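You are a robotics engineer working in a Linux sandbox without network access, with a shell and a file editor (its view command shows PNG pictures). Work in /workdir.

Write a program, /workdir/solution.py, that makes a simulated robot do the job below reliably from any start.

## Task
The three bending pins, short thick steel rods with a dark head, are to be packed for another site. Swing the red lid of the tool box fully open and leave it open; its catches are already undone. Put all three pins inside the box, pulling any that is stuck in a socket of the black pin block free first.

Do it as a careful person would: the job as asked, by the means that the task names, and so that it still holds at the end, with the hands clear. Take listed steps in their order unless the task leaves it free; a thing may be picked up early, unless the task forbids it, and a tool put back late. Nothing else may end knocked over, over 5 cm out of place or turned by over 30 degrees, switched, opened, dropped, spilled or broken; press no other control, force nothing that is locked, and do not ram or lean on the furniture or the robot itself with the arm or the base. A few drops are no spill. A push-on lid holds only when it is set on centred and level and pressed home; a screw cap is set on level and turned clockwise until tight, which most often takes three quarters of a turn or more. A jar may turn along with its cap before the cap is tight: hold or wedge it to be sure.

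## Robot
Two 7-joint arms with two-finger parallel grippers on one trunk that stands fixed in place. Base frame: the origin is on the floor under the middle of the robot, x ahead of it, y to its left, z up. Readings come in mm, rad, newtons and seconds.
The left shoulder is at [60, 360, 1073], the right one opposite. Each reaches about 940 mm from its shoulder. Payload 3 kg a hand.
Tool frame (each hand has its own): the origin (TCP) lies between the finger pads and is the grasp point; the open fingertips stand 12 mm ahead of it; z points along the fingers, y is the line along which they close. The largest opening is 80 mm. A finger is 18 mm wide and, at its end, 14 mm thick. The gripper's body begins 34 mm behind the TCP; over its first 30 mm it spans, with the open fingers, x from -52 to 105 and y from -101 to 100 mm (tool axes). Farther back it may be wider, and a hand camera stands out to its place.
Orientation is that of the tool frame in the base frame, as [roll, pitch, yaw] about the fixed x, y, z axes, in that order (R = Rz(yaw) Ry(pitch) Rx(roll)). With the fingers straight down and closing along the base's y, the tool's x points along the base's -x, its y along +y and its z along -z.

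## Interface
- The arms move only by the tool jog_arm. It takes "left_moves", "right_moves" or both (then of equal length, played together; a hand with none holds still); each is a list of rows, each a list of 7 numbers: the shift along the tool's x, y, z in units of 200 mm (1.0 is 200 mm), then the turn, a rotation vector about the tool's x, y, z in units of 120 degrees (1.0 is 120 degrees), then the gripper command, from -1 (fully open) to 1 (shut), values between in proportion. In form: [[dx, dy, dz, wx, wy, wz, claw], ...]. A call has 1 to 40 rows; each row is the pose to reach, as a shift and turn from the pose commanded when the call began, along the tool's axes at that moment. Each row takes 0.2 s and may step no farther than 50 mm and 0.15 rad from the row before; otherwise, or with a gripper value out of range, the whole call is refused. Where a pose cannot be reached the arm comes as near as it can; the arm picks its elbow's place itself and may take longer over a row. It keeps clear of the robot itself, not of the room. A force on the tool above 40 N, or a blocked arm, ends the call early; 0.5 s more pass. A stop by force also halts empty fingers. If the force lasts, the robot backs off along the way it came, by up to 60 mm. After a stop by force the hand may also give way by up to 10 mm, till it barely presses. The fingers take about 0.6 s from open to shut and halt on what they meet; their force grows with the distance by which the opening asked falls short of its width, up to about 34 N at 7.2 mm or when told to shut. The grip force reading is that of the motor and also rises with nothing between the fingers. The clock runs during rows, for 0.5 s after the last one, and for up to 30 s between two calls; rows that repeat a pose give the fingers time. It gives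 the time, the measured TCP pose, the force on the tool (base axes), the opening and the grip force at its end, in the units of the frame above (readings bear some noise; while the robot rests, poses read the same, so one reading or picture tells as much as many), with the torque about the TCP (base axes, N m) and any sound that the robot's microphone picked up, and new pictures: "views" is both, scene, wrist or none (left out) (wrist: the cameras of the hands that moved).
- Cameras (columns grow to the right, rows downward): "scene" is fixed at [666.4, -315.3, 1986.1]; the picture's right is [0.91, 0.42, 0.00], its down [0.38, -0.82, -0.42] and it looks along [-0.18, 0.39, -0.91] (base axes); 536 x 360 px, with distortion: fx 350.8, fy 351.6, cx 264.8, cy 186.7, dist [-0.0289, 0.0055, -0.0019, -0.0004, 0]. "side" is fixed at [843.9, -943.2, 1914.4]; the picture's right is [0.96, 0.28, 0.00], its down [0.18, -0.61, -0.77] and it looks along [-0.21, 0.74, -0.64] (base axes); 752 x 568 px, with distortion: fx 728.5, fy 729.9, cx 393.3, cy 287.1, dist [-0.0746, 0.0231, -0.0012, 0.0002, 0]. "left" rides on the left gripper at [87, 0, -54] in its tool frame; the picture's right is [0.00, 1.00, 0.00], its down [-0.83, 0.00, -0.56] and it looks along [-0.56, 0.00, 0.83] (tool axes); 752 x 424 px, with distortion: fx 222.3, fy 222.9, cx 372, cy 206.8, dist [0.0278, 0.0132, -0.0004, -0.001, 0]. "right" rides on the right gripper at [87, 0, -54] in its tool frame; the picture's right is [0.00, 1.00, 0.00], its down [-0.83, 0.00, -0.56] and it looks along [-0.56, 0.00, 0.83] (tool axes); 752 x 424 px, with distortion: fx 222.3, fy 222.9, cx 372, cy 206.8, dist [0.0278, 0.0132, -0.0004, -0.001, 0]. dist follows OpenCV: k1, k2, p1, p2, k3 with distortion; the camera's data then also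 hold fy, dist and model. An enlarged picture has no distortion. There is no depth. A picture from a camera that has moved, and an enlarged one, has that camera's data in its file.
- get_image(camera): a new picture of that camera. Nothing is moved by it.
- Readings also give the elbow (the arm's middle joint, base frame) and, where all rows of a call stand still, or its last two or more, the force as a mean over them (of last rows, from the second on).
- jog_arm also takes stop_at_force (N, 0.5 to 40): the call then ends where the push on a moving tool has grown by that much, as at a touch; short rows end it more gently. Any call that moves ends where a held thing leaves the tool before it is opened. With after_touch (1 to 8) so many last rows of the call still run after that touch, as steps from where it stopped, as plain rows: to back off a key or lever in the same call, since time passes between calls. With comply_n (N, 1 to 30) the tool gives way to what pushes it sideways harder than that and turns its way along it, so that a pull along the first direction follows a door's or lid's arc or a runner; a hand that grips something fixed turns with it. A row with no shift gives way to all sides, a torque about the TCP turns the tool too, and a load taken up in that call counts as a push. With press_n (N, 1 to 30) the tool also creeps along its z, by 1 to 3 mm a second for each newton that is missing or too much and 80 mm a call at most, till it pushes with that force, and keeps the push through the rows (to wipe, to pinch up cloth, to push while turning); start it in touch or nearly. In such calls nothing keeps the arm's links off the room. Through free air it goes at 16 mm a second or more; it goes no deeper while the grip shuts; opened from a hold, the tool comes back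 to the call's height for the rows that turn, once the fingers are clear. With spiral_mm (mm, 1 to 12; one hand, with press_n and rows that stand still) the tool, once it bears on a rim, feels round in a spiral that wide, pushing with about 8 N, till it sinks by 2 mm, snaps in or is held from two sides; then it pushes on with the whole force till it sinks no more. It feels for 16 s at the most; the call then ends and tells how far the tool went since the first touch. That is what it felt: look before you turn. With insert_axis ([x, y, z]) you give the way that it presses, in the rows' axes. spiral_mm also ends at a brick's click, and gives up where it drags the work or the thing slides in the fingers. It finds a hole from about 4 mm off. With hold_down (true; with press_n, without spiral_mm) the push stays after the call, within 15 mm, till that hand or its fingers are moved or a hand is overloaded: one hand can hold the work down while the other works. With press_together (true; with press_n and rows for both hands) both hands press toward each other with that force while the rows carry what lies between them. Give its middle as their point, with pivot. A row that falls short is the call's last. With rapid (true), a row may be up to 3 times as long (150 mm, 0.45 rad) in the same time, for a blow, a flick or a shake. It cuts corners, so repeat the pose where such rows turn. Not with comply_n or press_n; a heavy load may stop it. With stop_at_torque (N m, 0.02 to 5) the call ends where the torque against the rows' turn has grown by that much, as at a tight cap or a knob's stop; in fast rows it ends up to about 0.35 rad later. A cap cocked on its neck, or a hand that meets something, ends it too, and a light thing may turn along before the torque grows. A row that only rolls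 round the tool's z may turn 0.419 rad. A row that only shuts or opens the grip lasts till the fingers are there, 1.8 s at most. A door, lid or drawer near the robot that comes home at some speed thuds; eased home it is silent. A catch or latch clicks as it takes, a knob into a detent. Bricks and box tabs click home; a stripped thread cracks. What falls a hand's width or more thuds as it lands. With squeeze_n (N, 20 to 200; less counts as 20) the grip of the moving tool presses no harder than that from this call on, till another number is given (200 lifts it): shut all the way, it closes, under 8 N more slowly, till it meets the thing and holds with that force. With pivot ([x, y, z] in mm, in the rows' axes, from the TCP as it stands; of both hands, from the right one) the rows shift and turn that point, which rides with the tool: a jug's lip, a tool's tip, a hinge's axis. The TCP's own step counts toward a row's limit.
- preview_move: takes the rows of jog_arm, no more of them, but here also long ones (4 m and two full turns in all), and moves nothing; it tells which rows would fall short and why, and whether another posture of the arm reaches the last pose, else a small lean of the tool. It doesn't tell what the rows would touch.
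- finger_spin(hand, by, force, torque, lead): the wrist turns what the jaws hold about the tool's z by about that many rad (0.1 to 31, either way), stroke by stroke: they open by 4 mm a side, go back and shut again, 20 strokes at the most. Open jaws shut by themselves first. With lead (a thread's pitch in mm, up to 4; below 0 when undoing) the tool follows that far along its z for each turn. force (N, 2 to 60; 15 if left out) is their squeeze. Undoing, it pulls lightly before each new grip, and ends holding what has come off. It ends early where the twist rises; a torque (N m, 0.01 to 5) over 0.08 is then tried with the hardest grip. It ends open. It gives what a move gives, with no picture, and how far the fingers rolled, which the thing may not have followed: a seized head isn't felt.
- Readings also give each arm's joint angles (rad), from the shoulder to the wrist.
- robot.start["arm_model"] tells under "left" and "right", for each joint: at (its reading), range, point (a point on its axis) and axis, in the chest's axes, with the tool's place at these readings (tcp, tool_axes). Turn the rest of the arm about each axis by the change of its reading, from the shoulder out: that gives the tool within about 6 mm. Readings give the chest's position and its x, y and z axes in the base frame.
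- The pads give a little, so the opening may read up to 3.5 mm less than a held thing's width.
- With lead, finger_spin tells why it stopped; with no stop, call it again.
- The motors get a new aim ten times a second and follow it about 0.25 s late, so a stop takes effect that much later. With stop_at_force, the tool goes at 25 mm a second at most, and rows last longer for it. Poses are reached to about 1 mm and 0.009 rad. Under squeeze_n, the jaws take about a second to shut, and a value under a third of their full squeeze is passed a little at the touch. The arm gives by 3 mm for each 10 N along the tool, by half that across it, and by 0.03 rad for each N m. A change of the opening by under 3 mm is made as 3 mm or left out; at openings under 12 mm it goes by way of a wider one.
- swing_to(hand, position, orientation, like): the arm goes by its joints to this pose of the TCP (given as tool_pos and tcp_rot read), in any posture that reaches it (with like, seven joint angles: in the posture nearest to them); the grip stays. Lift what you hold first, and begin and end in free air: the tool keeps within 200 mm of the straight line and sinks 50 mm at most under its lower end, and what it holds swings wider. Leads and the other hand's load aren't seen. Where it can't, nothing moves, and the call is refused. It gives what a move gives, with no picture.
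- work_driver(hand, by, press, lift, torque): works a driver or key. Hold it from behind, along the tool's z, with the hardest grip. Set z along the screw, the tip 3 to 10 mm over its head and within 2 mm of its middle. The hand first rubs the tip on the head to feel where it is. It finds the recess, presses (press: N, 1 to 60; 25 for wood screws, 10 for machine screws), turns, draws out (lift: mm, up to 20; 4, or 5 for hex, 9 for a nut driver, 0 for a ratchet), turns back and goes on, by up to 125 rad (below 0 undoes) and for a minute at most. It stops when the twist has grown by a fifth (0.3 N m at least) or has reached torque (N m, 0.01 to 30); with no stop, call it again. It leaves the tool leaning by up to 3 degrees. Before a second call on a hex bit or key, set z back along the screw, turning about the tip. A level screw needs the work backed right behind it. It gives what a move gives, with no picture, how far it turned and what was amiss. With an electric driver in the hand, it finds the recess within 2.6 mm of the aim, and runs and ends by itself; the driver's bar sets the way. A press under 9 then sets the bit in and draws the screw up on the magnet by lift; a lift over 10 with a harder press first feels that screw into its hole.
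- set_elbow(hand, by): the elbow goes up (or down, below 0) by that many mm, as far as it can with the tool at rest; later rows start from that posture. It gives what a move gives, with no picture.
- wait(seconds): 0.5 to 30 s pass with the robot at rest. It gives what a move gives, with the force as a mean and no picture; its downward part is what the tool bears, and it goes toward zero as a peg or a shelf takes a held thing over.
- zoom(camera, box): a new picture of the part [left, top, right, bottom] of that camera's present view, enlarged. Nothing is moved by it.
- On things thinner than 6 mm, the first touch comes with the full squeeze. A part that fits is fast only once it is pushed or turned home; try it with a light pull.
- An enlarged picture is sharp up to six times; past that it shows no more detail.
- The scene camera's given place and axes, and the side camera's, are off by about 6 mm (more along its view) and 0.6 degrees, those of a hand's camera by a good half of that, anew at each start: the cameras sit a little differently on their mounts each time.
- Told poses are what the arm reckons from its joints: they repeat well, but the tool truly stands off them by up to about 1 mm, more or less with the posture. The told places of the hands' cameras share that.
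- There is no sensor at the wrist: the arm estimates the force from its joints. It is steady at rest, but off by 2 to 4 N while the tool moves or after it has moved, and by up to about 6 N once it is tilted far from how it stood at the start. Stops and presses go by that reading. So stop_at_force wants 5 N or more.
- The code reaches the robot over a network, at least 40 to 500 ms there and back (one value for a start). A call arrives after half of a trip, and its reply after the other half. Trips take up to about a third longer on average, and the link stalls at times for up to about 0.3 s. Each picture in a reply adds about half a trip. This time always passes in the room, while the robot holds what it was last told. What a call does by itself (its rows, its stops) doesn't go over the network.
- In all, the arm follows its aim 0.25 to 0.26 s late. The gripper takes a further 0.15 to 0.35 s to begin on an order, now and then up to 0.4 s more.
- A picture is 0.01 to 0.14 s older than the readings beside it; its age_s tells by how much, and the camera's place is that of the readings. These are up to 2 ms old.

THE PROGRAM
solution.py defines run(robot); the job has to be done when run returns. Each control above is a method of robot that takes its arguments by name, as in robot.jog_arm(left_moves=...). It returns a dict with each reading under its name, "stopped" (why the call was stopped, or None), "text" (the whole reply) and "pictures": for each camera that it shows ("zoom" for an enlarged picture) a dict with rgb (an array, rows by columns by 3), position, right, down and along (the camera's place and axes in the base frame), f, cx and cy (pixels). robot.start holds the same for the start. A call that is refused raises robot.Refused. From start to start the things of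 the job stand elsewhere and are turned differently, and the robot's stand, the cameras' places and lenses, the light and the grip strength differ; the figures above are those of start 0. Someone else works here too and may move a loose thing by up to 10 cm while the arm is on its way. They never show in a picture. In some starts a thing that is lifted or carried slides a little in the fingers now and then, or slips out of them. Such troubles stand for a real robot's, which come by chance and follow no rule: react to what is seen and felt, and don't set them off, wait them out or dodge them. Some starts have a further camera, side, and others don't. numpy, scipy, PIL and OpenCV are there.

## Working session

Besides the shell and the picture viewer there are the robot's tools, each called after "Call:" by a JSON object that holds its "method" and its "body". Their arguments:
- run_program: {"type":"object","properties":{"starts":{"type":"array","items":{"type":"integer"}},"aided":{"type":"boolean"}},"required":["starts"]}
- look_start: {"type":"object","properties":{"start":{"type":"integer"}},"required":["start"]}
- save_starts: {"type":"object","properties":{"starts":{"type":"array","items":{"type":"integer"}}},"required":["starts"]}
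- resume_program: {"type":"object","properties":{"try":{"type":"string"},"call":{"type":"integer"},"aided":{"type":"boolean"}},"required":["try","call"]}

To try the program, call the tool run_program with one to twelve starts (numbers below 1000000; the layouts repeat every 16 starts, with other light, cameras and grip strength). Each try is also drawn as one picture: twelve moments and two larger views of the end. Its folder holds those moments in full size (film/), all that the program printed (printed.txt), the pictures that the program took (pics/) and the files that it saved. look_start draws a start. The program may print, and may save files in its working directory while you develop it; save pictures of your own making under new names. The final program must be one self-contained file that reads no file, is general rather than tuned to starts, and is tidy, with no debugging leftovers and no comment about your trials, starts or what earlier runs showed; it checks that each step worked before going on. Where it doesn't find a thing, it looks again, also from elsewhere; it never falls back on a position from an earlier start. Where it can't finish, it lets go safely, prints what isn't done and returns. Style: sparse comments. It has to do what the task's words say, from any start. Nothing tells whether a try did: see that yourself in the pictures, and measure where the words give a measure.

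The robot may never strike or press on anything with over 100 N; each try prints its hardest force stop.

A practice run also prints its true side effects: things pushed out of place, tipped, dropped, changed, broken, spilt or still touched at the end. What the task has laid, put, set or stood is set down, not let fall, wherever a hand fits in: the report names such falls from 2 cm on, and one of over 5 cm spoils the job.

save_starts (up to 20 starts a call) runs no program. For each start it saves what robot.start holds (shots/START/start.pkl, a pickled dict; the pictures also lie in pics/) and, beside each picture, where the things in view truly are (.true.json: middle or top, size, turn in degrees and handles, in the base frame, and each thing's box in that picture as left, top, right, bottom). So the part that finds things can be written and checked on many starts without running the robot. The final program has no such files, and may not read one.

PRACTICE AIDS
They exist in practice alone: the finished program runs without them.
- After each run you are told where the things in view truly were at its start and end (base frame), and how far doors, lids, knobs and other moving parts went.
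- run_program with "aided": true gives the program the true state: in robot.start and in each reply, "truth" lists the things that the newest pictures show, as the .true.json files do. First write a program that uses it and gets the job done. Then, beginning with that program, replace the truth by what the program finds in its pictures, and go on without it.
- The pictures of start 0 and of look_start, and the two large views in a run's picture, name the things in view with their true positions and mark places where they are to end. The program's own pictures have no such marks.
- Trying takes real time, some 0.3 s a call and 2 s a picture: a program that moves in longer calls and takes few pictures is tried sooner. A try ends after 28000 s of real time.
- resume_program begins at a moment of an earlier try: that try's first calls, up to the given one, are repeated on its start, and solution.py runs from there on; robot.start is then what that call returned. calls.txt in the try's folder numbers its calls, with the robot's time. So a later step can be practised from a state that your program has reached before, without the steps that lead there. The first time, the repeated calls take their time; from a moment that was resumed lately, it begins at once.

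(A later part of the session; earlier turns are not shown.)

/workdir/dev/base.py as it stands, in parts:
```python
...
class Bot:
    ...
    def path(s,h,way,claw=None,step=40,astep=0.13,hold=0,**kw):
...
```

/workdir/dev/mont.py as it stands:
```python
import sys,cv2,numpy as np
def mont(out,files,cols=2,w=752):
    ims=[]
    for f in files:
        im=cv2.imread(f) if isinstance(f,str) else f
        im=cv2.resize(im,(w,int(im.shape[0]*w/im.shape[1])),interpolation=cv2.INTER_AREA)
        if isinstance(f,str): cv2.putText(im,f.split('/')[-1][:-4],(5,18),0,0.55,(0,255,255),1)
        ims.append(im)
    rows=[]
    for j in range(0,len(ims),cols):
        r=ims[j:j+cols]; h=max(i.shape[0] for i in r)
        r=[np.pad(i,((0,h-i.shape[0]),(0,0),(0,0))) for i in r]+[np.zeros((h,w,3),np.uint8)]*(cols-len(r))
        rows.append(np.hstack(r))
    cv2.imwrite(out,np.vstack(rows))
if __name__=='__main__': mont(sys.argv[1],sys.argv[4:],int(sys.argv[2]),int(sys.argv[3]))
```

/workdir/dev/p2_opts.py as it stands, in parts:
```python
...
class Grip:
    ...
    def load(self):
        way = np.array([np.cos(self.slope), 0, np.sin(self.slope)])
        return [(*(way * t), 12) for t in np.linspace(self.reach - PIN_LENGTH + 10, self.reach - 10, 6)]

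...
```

View /workdir/view/a.png

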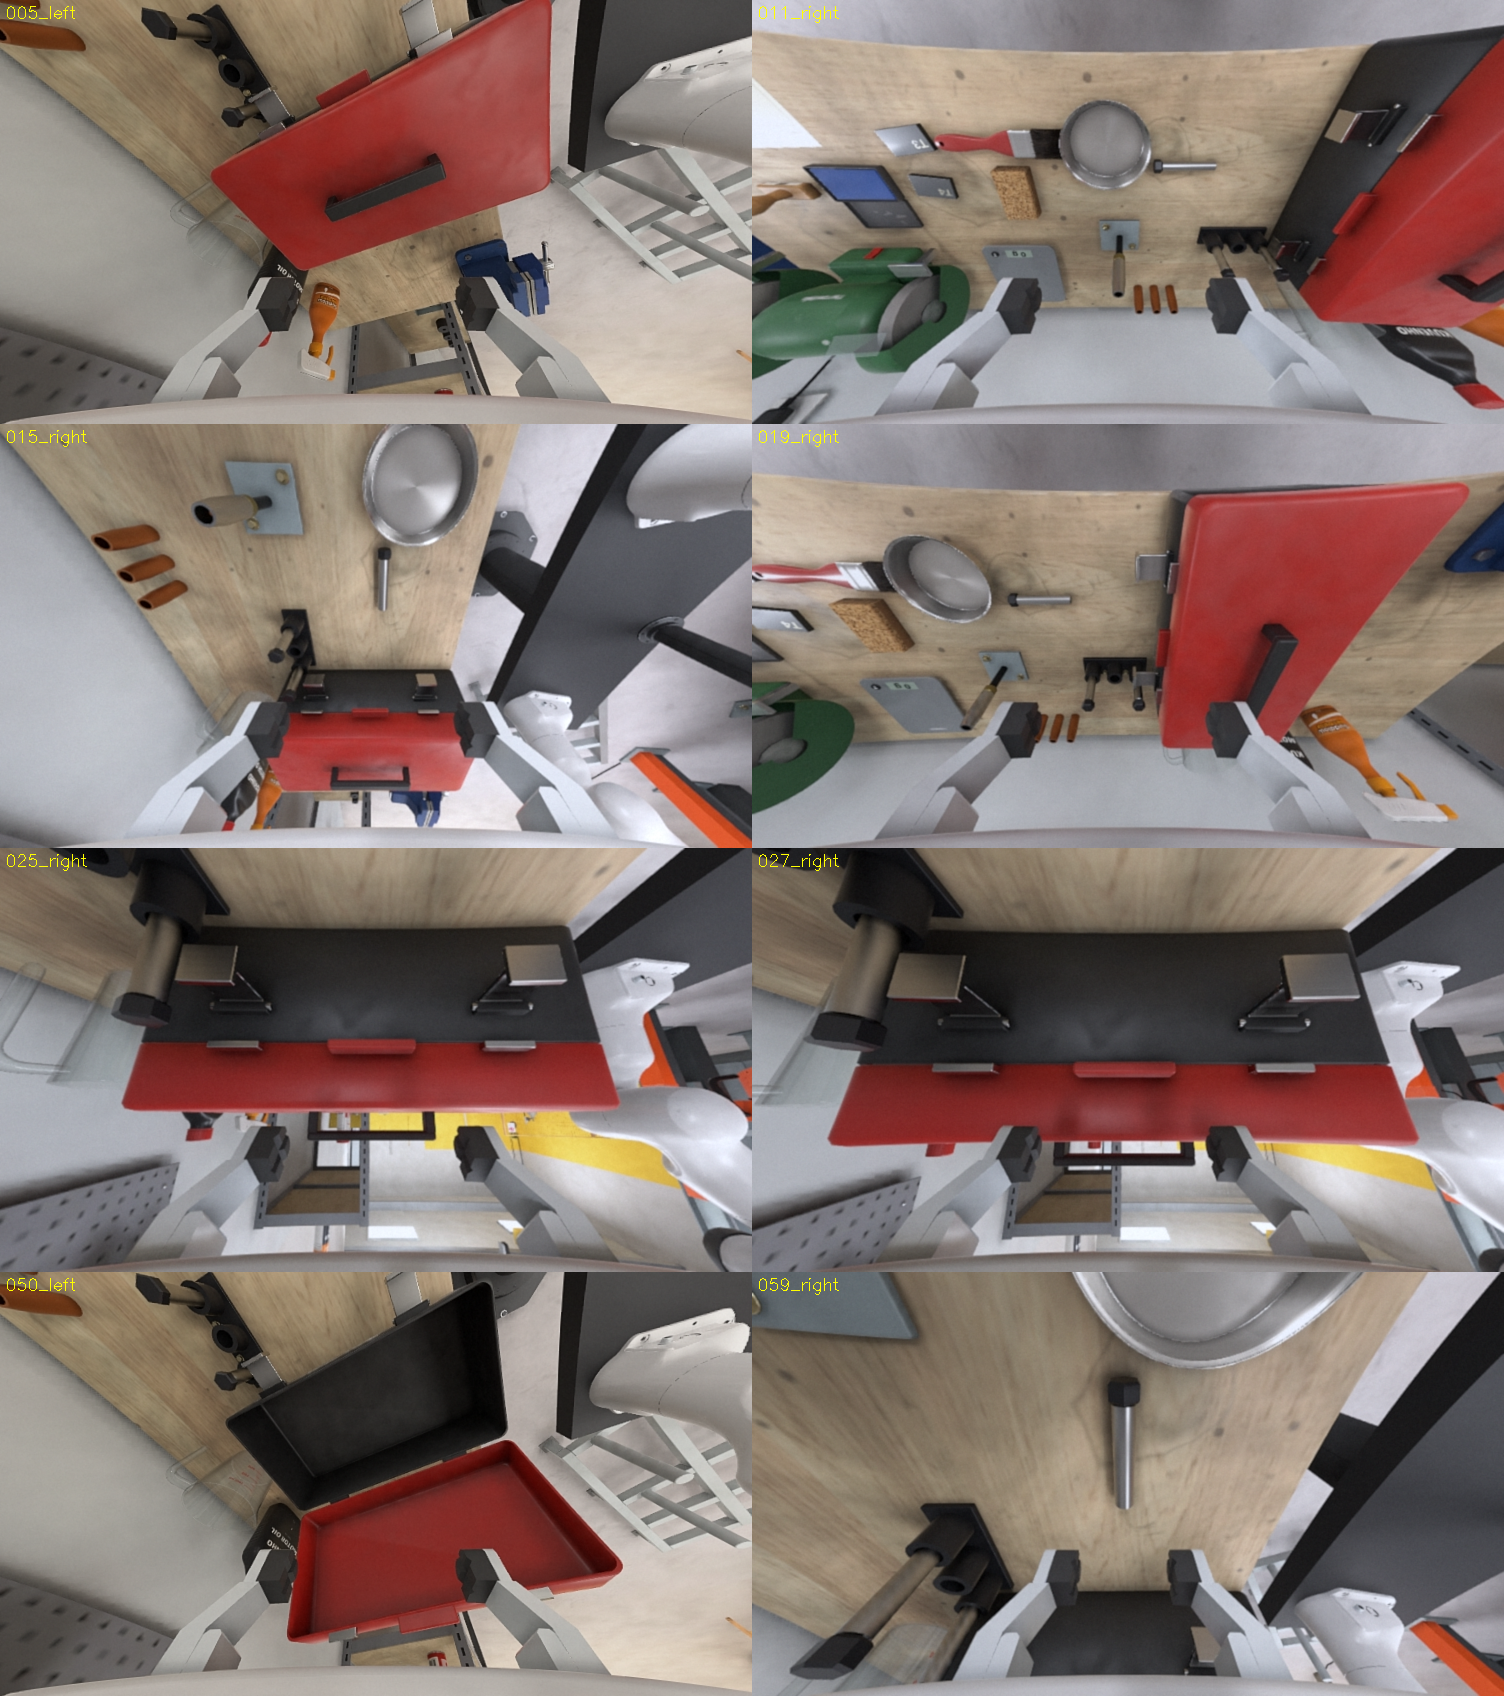

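```bash
cd /workdir/runs/006_start16/pics; python3 /workdir/dev/mont.py /workdir/view/a.png 2 752 062_right.png 085_right.png 094_right.png 096_right.png 105_right.png 117_right.png 119_right.png 133_right.png 138_right.png 163_left.png
```

```text
(no output)
```

View /workdir/view/a.png

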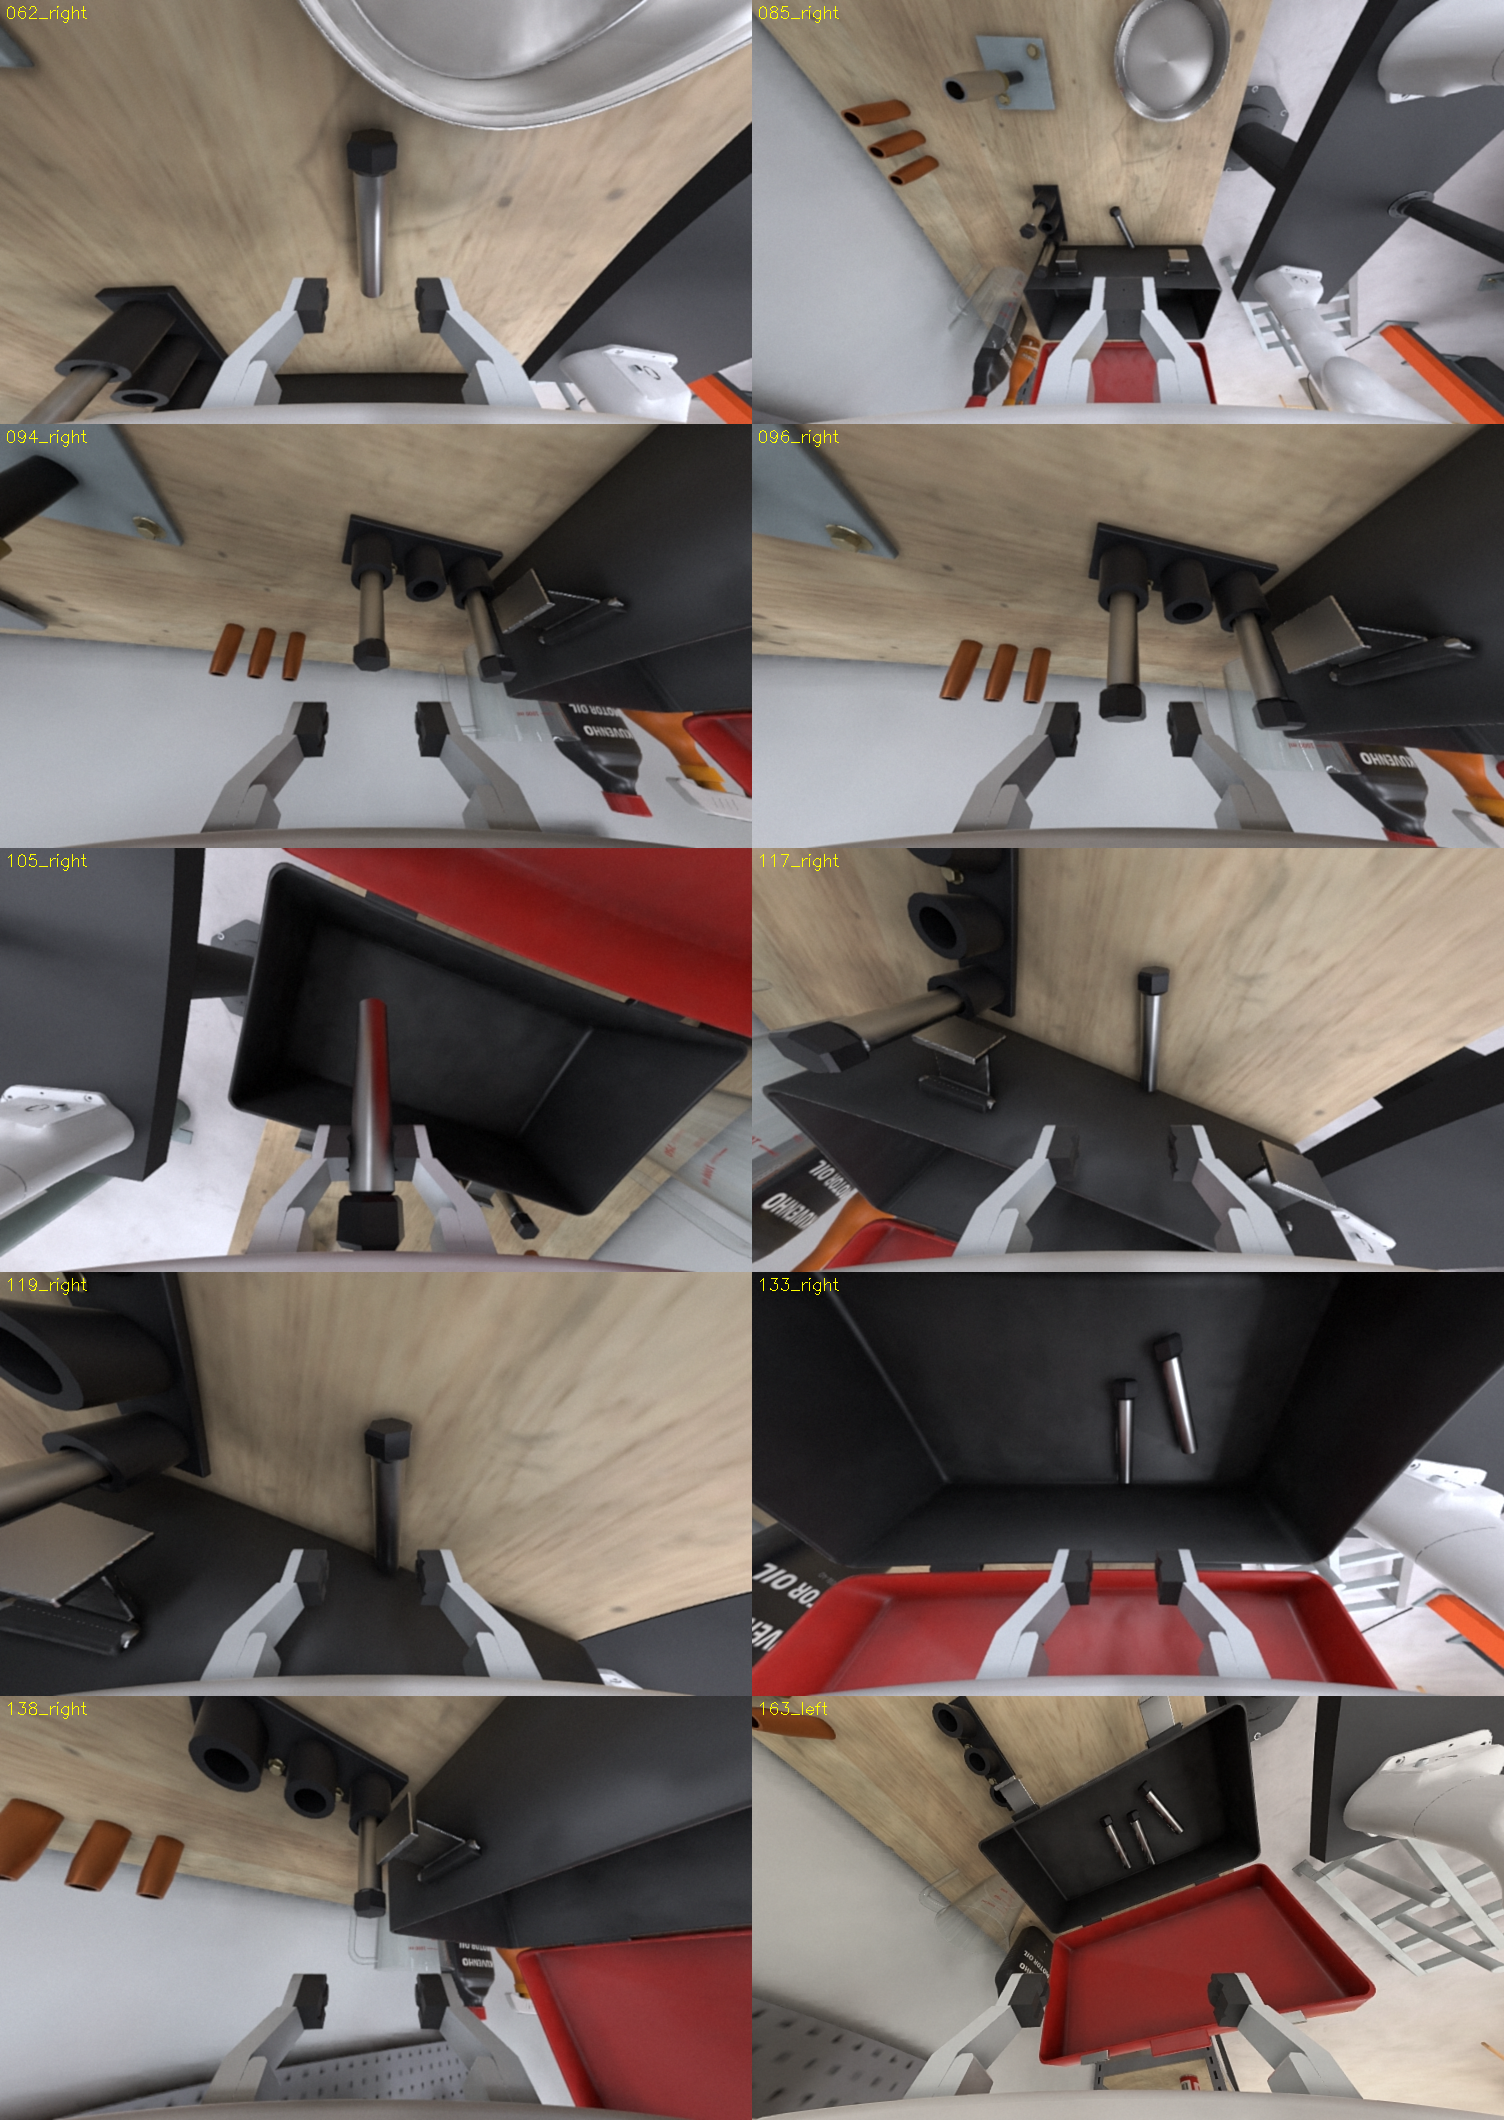

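```bash
cd /workdir; cat > dev/data.py <<'EOF'
import pickle,glob,json,os,cv2,numpy as np
from scipy.spatial.transform import Rotation
np.set_printoptions(precision=2,suppress=True,linewidth=170)
def _pose(r,h): return np.array(r[h+'_tool_pos'],float),Rotation.from_euler('xyz',r[h+'_tcp_rot']).as_matrix()
def load_run(d,rgb=True):
    d=d if d.startswith('/') else '/workdir/runs/'+d
    L=pickle.load(open(d+'/log.pkl','rb'))['log']; files=sorted(f for f in glob.glob(d+'/pics/*.png')); out=[]; last=L[0][3]
    files=[f for f in files if not os.path.basename(f).startswith('000_')]
    known={}
    for i,(name,st,kw,rep,cpu) in enumerate(L):
        if 'left_tool_pos' in rep: last=rep
        for o in rep.get('truth',[]):
            if o['name'].startswith('tool box'): known[o['name']]=o
        for cam,p in rep.get('pictures',{}).items():
            f=f'{d}/pics/000_{cam}.png' if i==0 else files.pop(0)
            assert f.endswith(cam+'.png'),(f,cam)
            p=dict(p); h=kw.get('camera',cam)
            if rgb: p['rgb']=cv2.imread(f)[:,:,::-1].copy()
            e=dict(i=i,file=f,cam=cam,hand=h,tag=st,pic=p,truth=rep.get('truth',[]),known=dict(known),run=os.path.basename(d))
            if h in('left','right'): e.update(opening=last[h+'_opening'],pose=_pose(last,h))
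            out.append(e)
    return out
def load_shot(n):
    s=pickle.load(open(f'/workdir/shots/{n}/start.pkl','rb')); out=[]
    T={c:json.load(open(f'/workdir/shots/{n}/pics/000_{c}.true.json'))['things'] for c in s['pictures']}
    known={o['name']:o for t in T.values() for o in t if o['name'].startswith('tool box')}
    allp=list({tuple(o['centre']):o for t in T.values() for o in t if o['name']=='bending pin'}.values())
    for cam,p in s['pictures'].items():
        e=dict(i=0,file=f'/workdir/shots/{n}/pics/000_{cam}.png',cam=cam,hand=cam,tag='',pic=p,truth=T[cam],known=known,pins=allp,run=f'shot{n}')
        if cam in('left','right'): e.update(opening=s[cam+'_opening'],pose=_pose(s,cam))
        out.append(e)
    return out
def runs(): return sorted(os.path.basename(os.path.dirname(f)) for f in glob.glob('/workdir/runs/*/log.pkl'))
def shots(): return sorted(int(x) for x in os.listdir('/workdir/shots'))
def true_box(e):
    lid=e['known']['tool box lid']; b=e['known'].get('tool box')
    ax=np.array(lid['axis'],float); ax/=np.linalg.norm(ax); n=np.cross([0,0,1.],ax)
    yaw=np.arctan2(n[1],n[0])
    o=np.array(lid['pivot'])+n*108.5; o[2]=900
    return o,yaw,np.radians(lid['now'])
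EOF
cat > dev/t_pad0.py <<'EOF'
import sys; sys.path.insert(0,'/workdir/dev')
from data import *
from mont import mont
def rect(e,s=6):
    p=e['pic']; u,v=np.meshgrid(np.arange(-75,75,1/s),np.arange(-25,30,1/s))
    tcp=np.array([0,87*.829-54*.559,87*.559+54*.829])
    P=np.stack([u,v+tcp[1],u*0+tcp[2]],-1).reshape(-1,3)
    K=np.array([[p['f'],0,p['cx']],[0,p['fy'],p['cy']],[0,0,1]])
    x=P[:,0]/P[:,2]; y=P[:,1]/P[:,2]; k1,k2,p1,p2,k3=p['dist']; r=x*x+y*y; g=1+k1*r+k2*r*r
    U=(x*g+2*p1*x*y+p2*(r+2*x*x))*p['f']+p['cx']; V=(y*g+p1*(r+2*y*y)+2*p2*x*y)*p['fy']+p['cy']
    return cv2.remap(p['rgb'],U.reshape(u.shape).astype('f4'),V.reshape(u.shape).astype('f4'),cv2.INTER_CUBIC)
ims=[]
for r in runs():
    D=load_run(r)
    for h in('left','right'):
        E=[e for e in D if e['cam']==h and e['opening']>79]
        R=np.array([rect(e) for e in E]).astype('f4'); print(r,h,len(E))
        e=E[0]; print(e['pose'][1].T@(np.array(e['pic']['position'])-e['pose'][0]), e['pose'][1].T@np.array(e['pic']['along']), e['pic']['f'],e['pic']['cx'],e['pic']['cy'])
        ims.append(((R.mean(0)/255)**.7*255).astype('u1')[:,:,::-1])
mont('/workdir/view/a.png',ims,2,900)
EOF
python3 dev/t_pad0.py
```

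```text
006_start16 left 5
[ 86.4    1.17 -54.6 ] [-0.56  0.    0.83] 222.3 372.0 206.8
006_start16 right 6
[ 86.7    0.63 -52.4 ] [-0.56  0.    0.83] 222.3 372.0 206.8
006_start19 left 5
[ 85.8    0.47 -54.1 ] [-0.56  0.    0.83] 222.3 372.0 206.8
006_start19 right 13
[ 86.4    0.12 -52.8 ] [-0.56  0.    0.83] 222.3 372.0 206.8
006_start22 left 5
[ 85.6   -1.01 -54.3 ] [-0.56  0.    0.83] 222.3 372.0 206.8
006_start22 right 4
[ 86.2   -0.32 -52.4 ] [-0.56  0.    0.83] 222.3 372.0 206.8
006_start28 left 5
[ 86.5   -0.95 -54.1 ] [-0.56  0.    0.83] 222.3 372.0 206.8
006_start28 right 4
[ 86.7   -0.12 -52.3 ] [-0.56 -0.    0.83] 222.3 372.0 206.8
```

View /workdir/view/a.png

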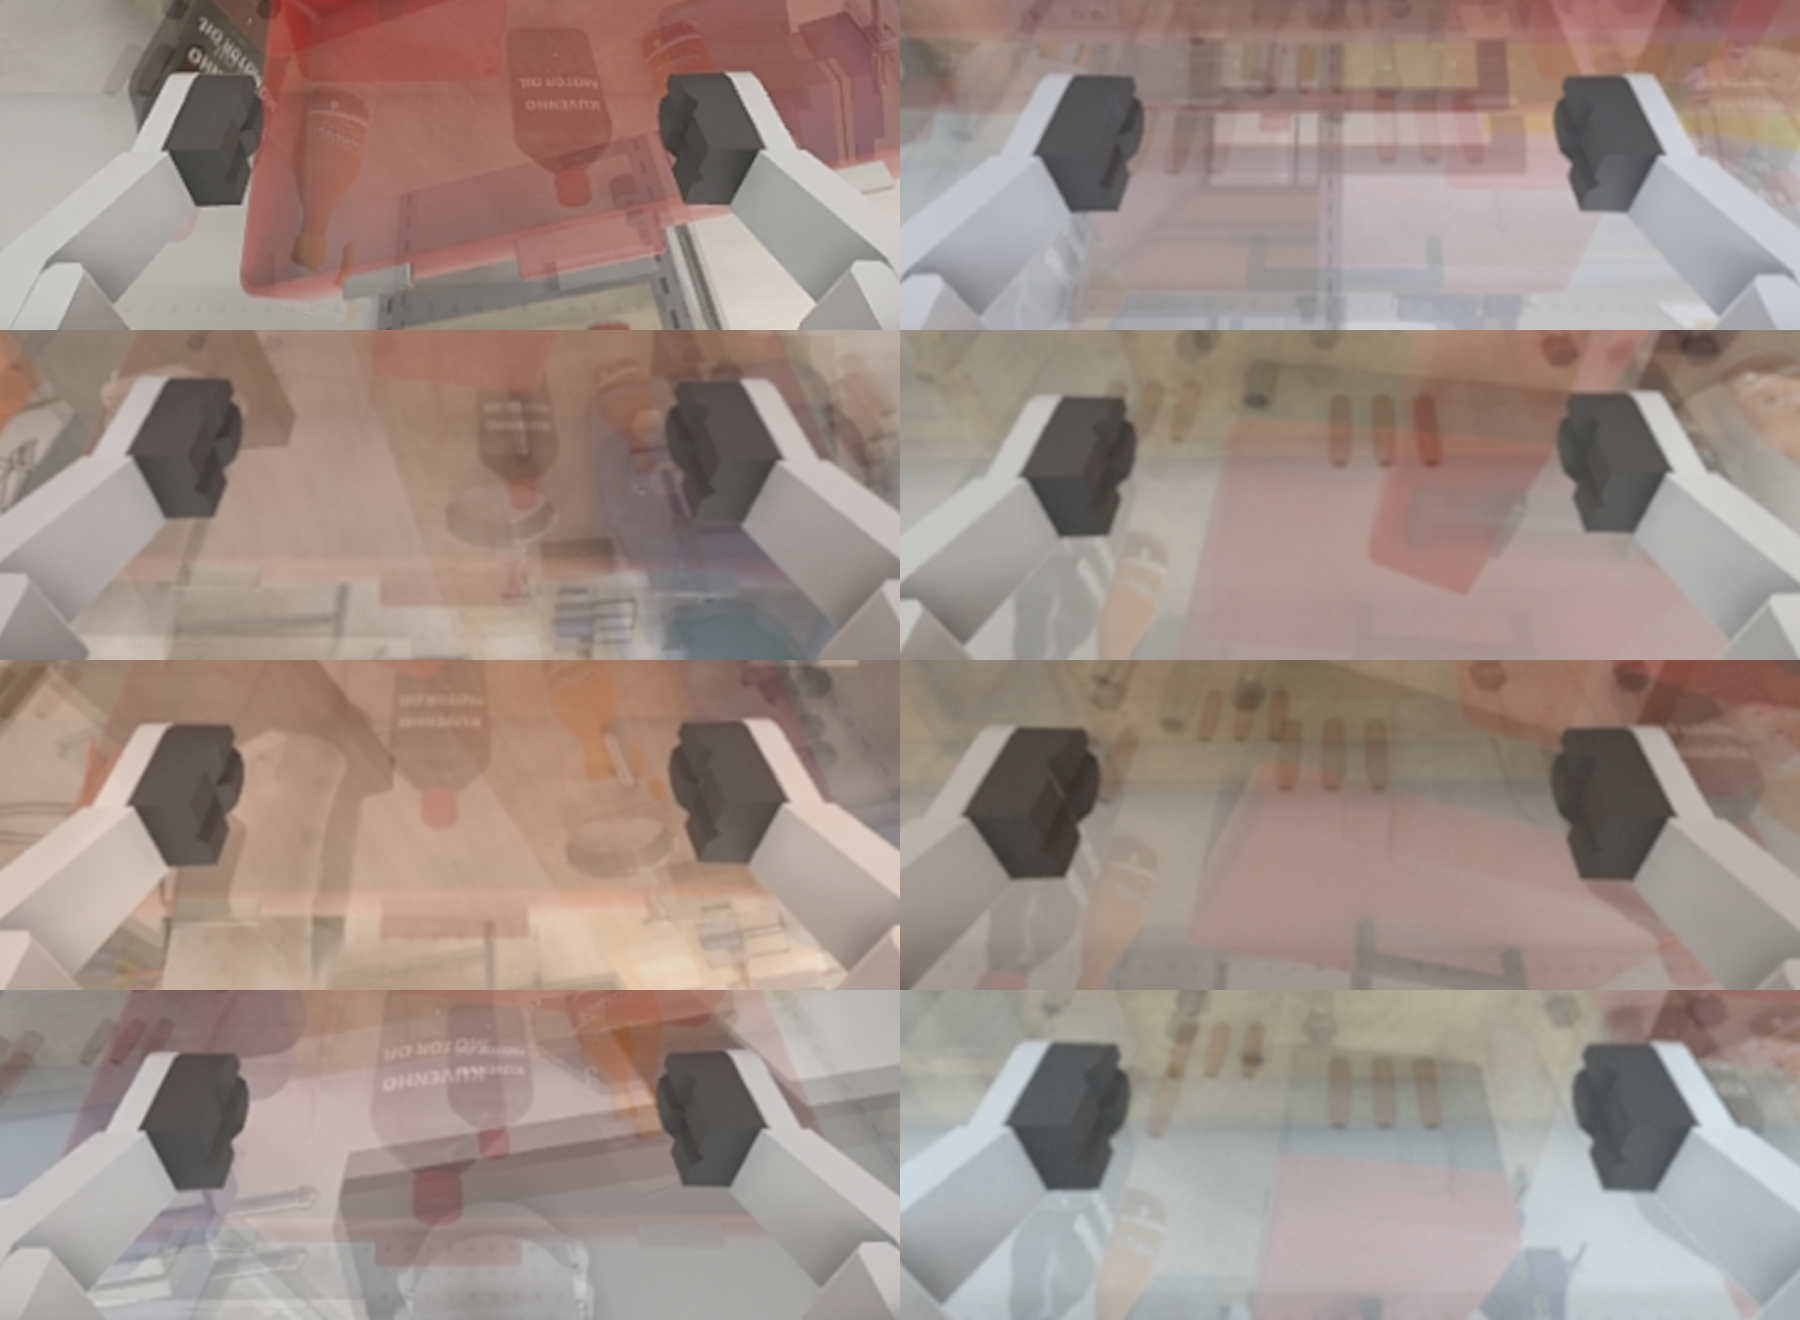

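Call:
{"method": "save_starts", "body": {"starts": [100,101,102,103,104,105,106,107,108,109,110,111,112,113,114,115,116,117,118,119]}}

```text
shots/100: start.pkl, pics/000_scene.true.json, pics/000_right.true.json, pics/000_left.true.json, pics/000_side.true.json
shots/101: start.pkl, pics/000_scene.true.json, pics/000_right.true.json, pics/000_left.true.json, pics/000_side.true.json
shots/102: start.pkl, pics/000_scene.true.json, pics/000_right.true.json, pics/000_left.true.json, pics/000_side.true.json
shots/103: start.pkl, pics/000_scene.true.json, pics/000_right.true.json, pics/000_left.true.json, pics/000_side.true.json
shots/104: start.pkl, pics/000_scene.true.json, pics/000_right.true.json, pics/000_left.true.json, pics/000_side.true.json
shots/105: start.pkl, pics/000_scene.true.json, pics/000_right.true.json, pics/000_left.true.json, pics/000_side.true.json
shots/106: start.pkl, pics/000_scene.true.json, pics/000_right.true.json, pics/000_left.true.json, pics/000_side.true.json
shots/107: start.pkl, pics/000_scene.true.json, pics/000_right.true.json, pics/000_left.true.json, pics/000_side.true.json
shots/108: start.pkl, pics/000_scene.true.json, pics/000_right.true.json, pics/000_left.true.json, pics/000_side.true.json
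shots/109: start.pkl, pics/000_scene.true.json, pics/000_right.true.json, pics/000_left.true.json, pics/000_side.true.json
shots/110: start.pkl, pics/000_scene.true.json, pics/000_right.true.json, pics/000_left.true.json, pics/000_side.true.json
shots/111: start.pkl, pics/000_scene.true.json, pics/000_right.true.json, pics/000_left.true.json, pics/000_side.true.json
shots/112: start.pkl, pics/000_scene.true.json, pics/000_right.true.json, pics/000_left.true.json, pics/000_side.true.json
shots/113: start.pkl, pics/000_scene.true.json, pics/000_right.true.json, pics/000_left.true.json, pics/000_side.true.json
shots/114: start.pkl, pics/000_scene.true.json, pics/000_right.true.json, pics/000_left.true.json, pics/000_side.true.json
shots/115: start.pkl, pics/000_scene.true.json, pics/000_right.true.json, pics/000_left.true.json, pics/000_side.true.json
shots/116: start.pkl, pics/000_scene.true.json, pics/000_right.true.json, pics/000_left.true.json, pics/000_side.true.json
shots/117: start.pkl, pics/000_scene.true.json, pics/000_right.true.json, pics/000_left.true.json, pics/000_side.true.json
shots/118: start.pkl, pics/000_scene.true.json, pics/000_right.true.json, pics/000_left.true.json, pics/000_side.true.json
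shots/119: start.pkl, pics/000_scene.true.json, pics/000_right.true.json, pics/000_left.true.json, pics/000_side.true.json
```

Call:
{"method": "save_starts", "body": {"starts": [120,121,122,123,124,125,126,127,128,129,130,131,132,133,134,135,136,137,138,139]}}

```text
shots/120: start.pkl, pics/000_scene.true.json, pics/000_right.true.json, pics/000_left.true.json, pics/000_side.true.json
shots/121: start.pkl, pics/000_scene.true.json, pics/000_right.true.json, pics/000_left.true.json, pics/000_side.true.json
shots/122: start.pkl, pics/000_scene.true.json, pics/000_right.true.json, pics/000_left.true.json, pics/000_side.true.json
shots/123: start.pkl, pics/000_scene.true.json, pics/000_right.true.json, pics/000_left.true.json, pics/000_side.true.json
shots/124: start.pkl, pics/000_scene.true.json, pics/000_right.true.json, pics/000_left.true.json, pics/000_side.true.json
shots/125: start.pkl, pics/000_scene.true.json, pics/000_right.true.json, pics/000_left.true.json, pics/000_side.true.json
shots/126: start.pkl, pics/000_scene.true.json, pics/000_right.true.json, pics/000_left.true.json, pics/000_side.true.json
shots/127: start.pkl, pics/000_scene.true.json, pics/000_right.true.json, pics/000_left.true.json, pics/000_side.true.json
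shots/128: start.pkl, pics/000_scene.true.json, pics/000_right.true.json, pics/000_left.true.json, pics/000_side.true.json
shots/129: start.pkl, pics/000_scene.true.json, pics/000_right.true.json, pics/000_left.true.json, pics/000_side.true.json
shots/130: start.pkl, pics/000_scene.true.json, pics/000_right.true.json, pics/000_left.true.json, pics/000_side.true.json
shots/131: start.pkl, pics/000_scene.true.json, pics/000_right.true.json, pics/000_left.true.json, pics/000_side.true.json
shots/132: start.pkl, pics/000_scene.true.json, pics/000_right.true.json, pics/000_left.true.json, pics/000_side.true.json
shots/133: start.pkl, pics/000_scene.true.json, pics/000_right.true.json, pics/000_left.true.json, pics/000_side.true.json
shots/134: start.pkl, pics/000_scene.true.json, pics/000_right.true.json, pics/000_left.true.json, pics/000_side.true.json
shots/135: start.pkl, pics/000_scene.true.json, pics/000_right.true.json, pics/000_left.true.json, pics/000_side.true.json
shots/136: start.pkl, pics/000_scene.true.json, pics/000_right.true.json, pics/000_left.true.json, pics/000_side.true.json
shots/137: start.pkl, pics/000_scene.true.json, pics/000_right.true.json, pics/000_left.true.json, pics/000_side.true.json
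shots/138: start.pkl, pics/000_scene.true.json, pics/000_right.true.json, pics/000_left.true.json, pics/000_side.true.json
shots/139: start.pkl, pics/000_scene.true.json, pics/000_right.true.json, pics/000_left.true.json, pics/000_side.true.json
```

```bash
cd /workdir; ls shots | wc -l; python3 dev/mont.py view/a.png 4 480 $(for i in $(seq 100 123); do echo shots/$i/pics/000_right.png; done)
```

```text
56
```

View /workdir/view/a.png

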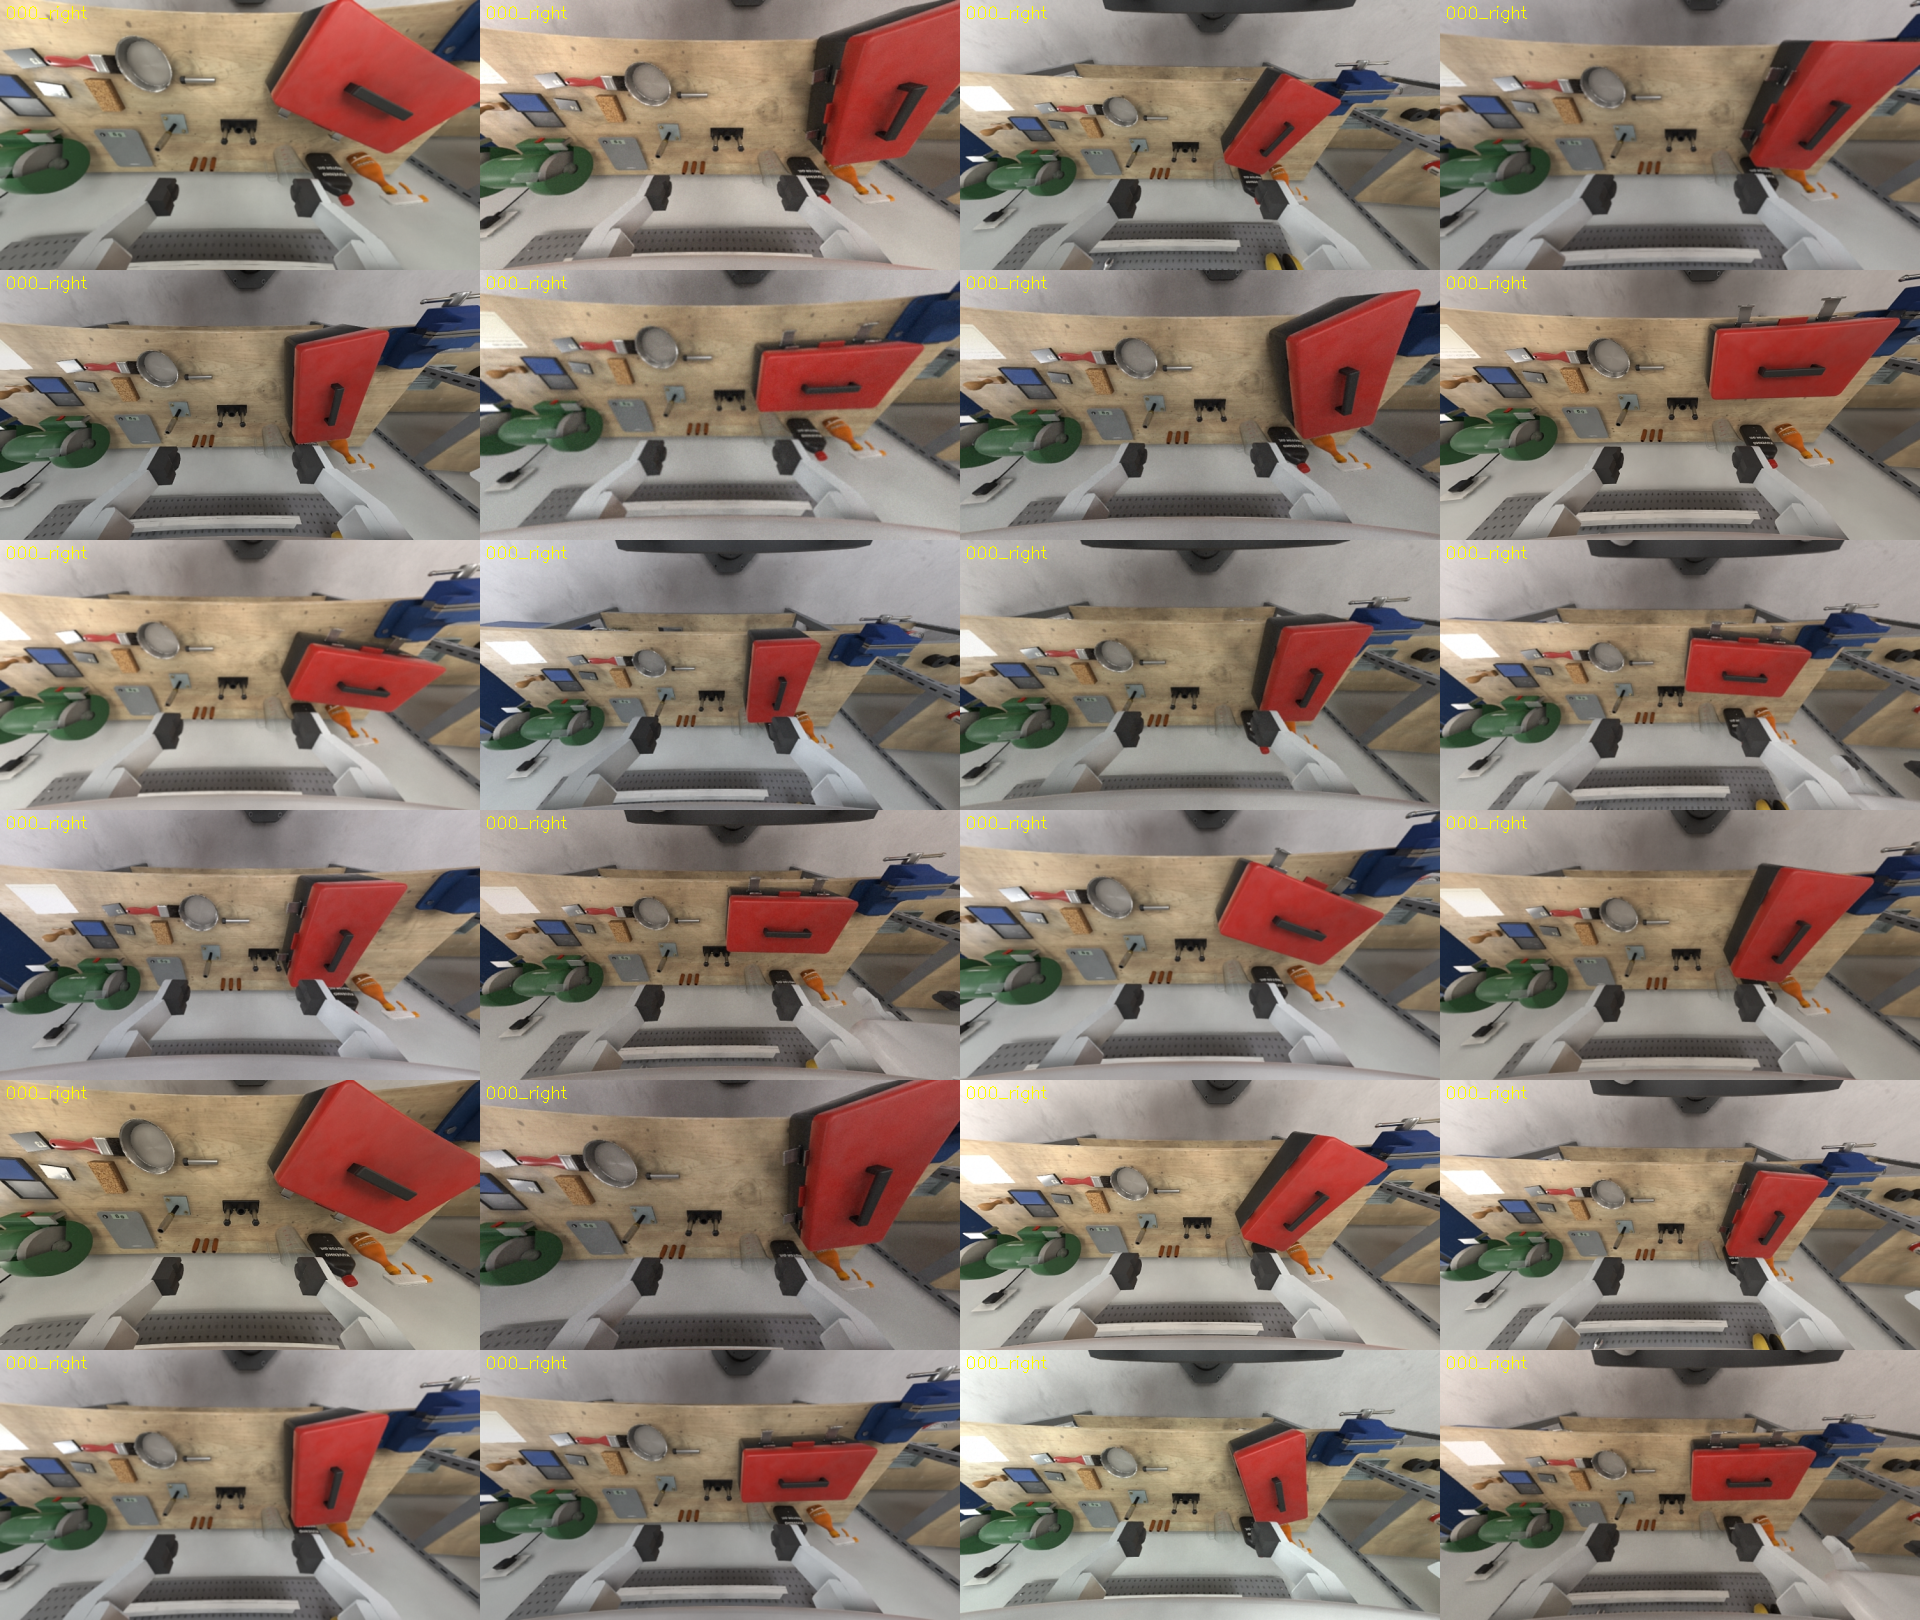

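```bash
cd /workdir; cat > dev/t_col.py <<'EOF'
import sys; sys.path.insert(0,'/workdir/dev')
from data import *
def proj(p,P):
    P=np.atleast_2d(P)-p['position']; z=P@p['along']; x=P@p['right']/z; y=P@p['down']/z
    k1,k2,p1,p2,k3=p['dist']; r=x*x+y*y; g=1+k1*r+k2*r*r
    return np.column_stack([(x*g+2*p1*x*y+p2*(r+2*x*x))*p['f']+p['cx'],(y*g+p1*(r+2*y*y)+2*p2*x*y)*p['fy']+p['cy']])
def samp(p,P):
    uv=proj(p,P).astype('f4'); c=cv2.remap(p['rgb'].astype('f4'),uv[:,:1],uv[:,1:],cv2.INTER_LINEAR)[:,0]; c=np.log(c+4)
    return np.column_stack([c[:,0]-c[:,1],c[:,1]-c[:,2],c[:,1]])
rng=np.random.default_rng(0); rows=[]; lens=set()
for n in shots():
    for e in load_shot(n):
        p=e['pic']; lens.add((e['cam'],p['f'],p['cx'],tuple(p['dist'])))
        if e['cam']!='right': continue
        l=[np.array(o['centre']) for o in e['pins'] if o['tilt']>45][0]
        w=samp(p,l+rng.uniform([30,-50,-10],[120,90,-10],(400,3)))
        s=samp(p,l+rng.uniform([-5,-35,0],[5,50,0],(400,3)))
        h=samp(p,l+rng.uniform([-3,-51,0],[3,-49,0],(50,3)))
        o,yaw,_=true_box(e); r=samp(p,o+[0,0,176]+rng.uniform([-90,-90,0],[90,90,0],(400,3)))
        rows.append(np.r_[np.median(w,0),w.std(0),np.median(s,0),np.median(h,0),np.median(r,0)])
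rows=np.array(rows)
for nm,k in zip(['wood','woodsd','shaft','head','lid'],range(0,15,3)): print(nm,np.percentile(rows[:,k:k+3],[0,10,50,90,100],axis=0).T.round(2).tolist())
print('shaft-wood',np.percentile(rows[:,6:9]-rows[:,:3],[0,50,100],axis=0).T.round(2).tolist())
print('head-wood',np.percentile(rows[:,9:12]-rows[:,:3],[0,50,100],axis=0).T.round(2).tolist())
print(len(lens),[l for l in lens if l[0]in('left','right')][:5])
EOF
python3 dev/t_col.py
```

```text
wood [[0.05, 0.08, 0.12, 0.15, 0.18], [0.18, 0.2, 0.22, 0.25, 0.27], [4.85, 4.92, 5.0, 5.15, 5.51]]
woodsd [[0.01, 0.01, 0.01, 0.01, 0.04], [0.01, 0.01, 0.01, 0.01, 0.02], [0.04, 0.05, 0.06, 0.06, 0.07]]
shaft [[-0.02, 0.0, 0.04, 0.08, 0.13], [0.01, 0.02, 0.05, 0.13, 0.21], [4.55, 4.59, 4.84, 5.04, 5.24]]
head [[-0.02, 0.0, 0.03, 0.08, 0.15], [-0.02, -0.0, 0.03, 0.12, 0.19], [3.36, 3.81, 4.09, 4.35, 4.87]]
lid [[0.94, 1.03, 1.08, 1.12, 1.16], [0.05, 0.07, 0.1, 0.13, 0.14], [3.74, 3.78, 3.88, 4.04, 4.43]]
shaft-wood [[-0.1, -0.09, 0.05], [-0.2, -0.18, -0.01], [-0.44, -0.17, 0.15]]
head-wood [[-0.11, -0.09, 0.06], [-0.24, -0.2, -0.03], [-1.56, -0.95, -0.12]]
88 [('right', 222.3, 372.0, (np.float64(0.0278), np.float64(0.0132), np.float64(-0.0004), np.float64(-0.001), np.float64(0.0))), ('left', 222.3, 372.0, (np.float64(0.0278), np.float64(0.0132), np.float64(-0.0004), np.float64(-0.001), np.float64(0.0)))]
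```

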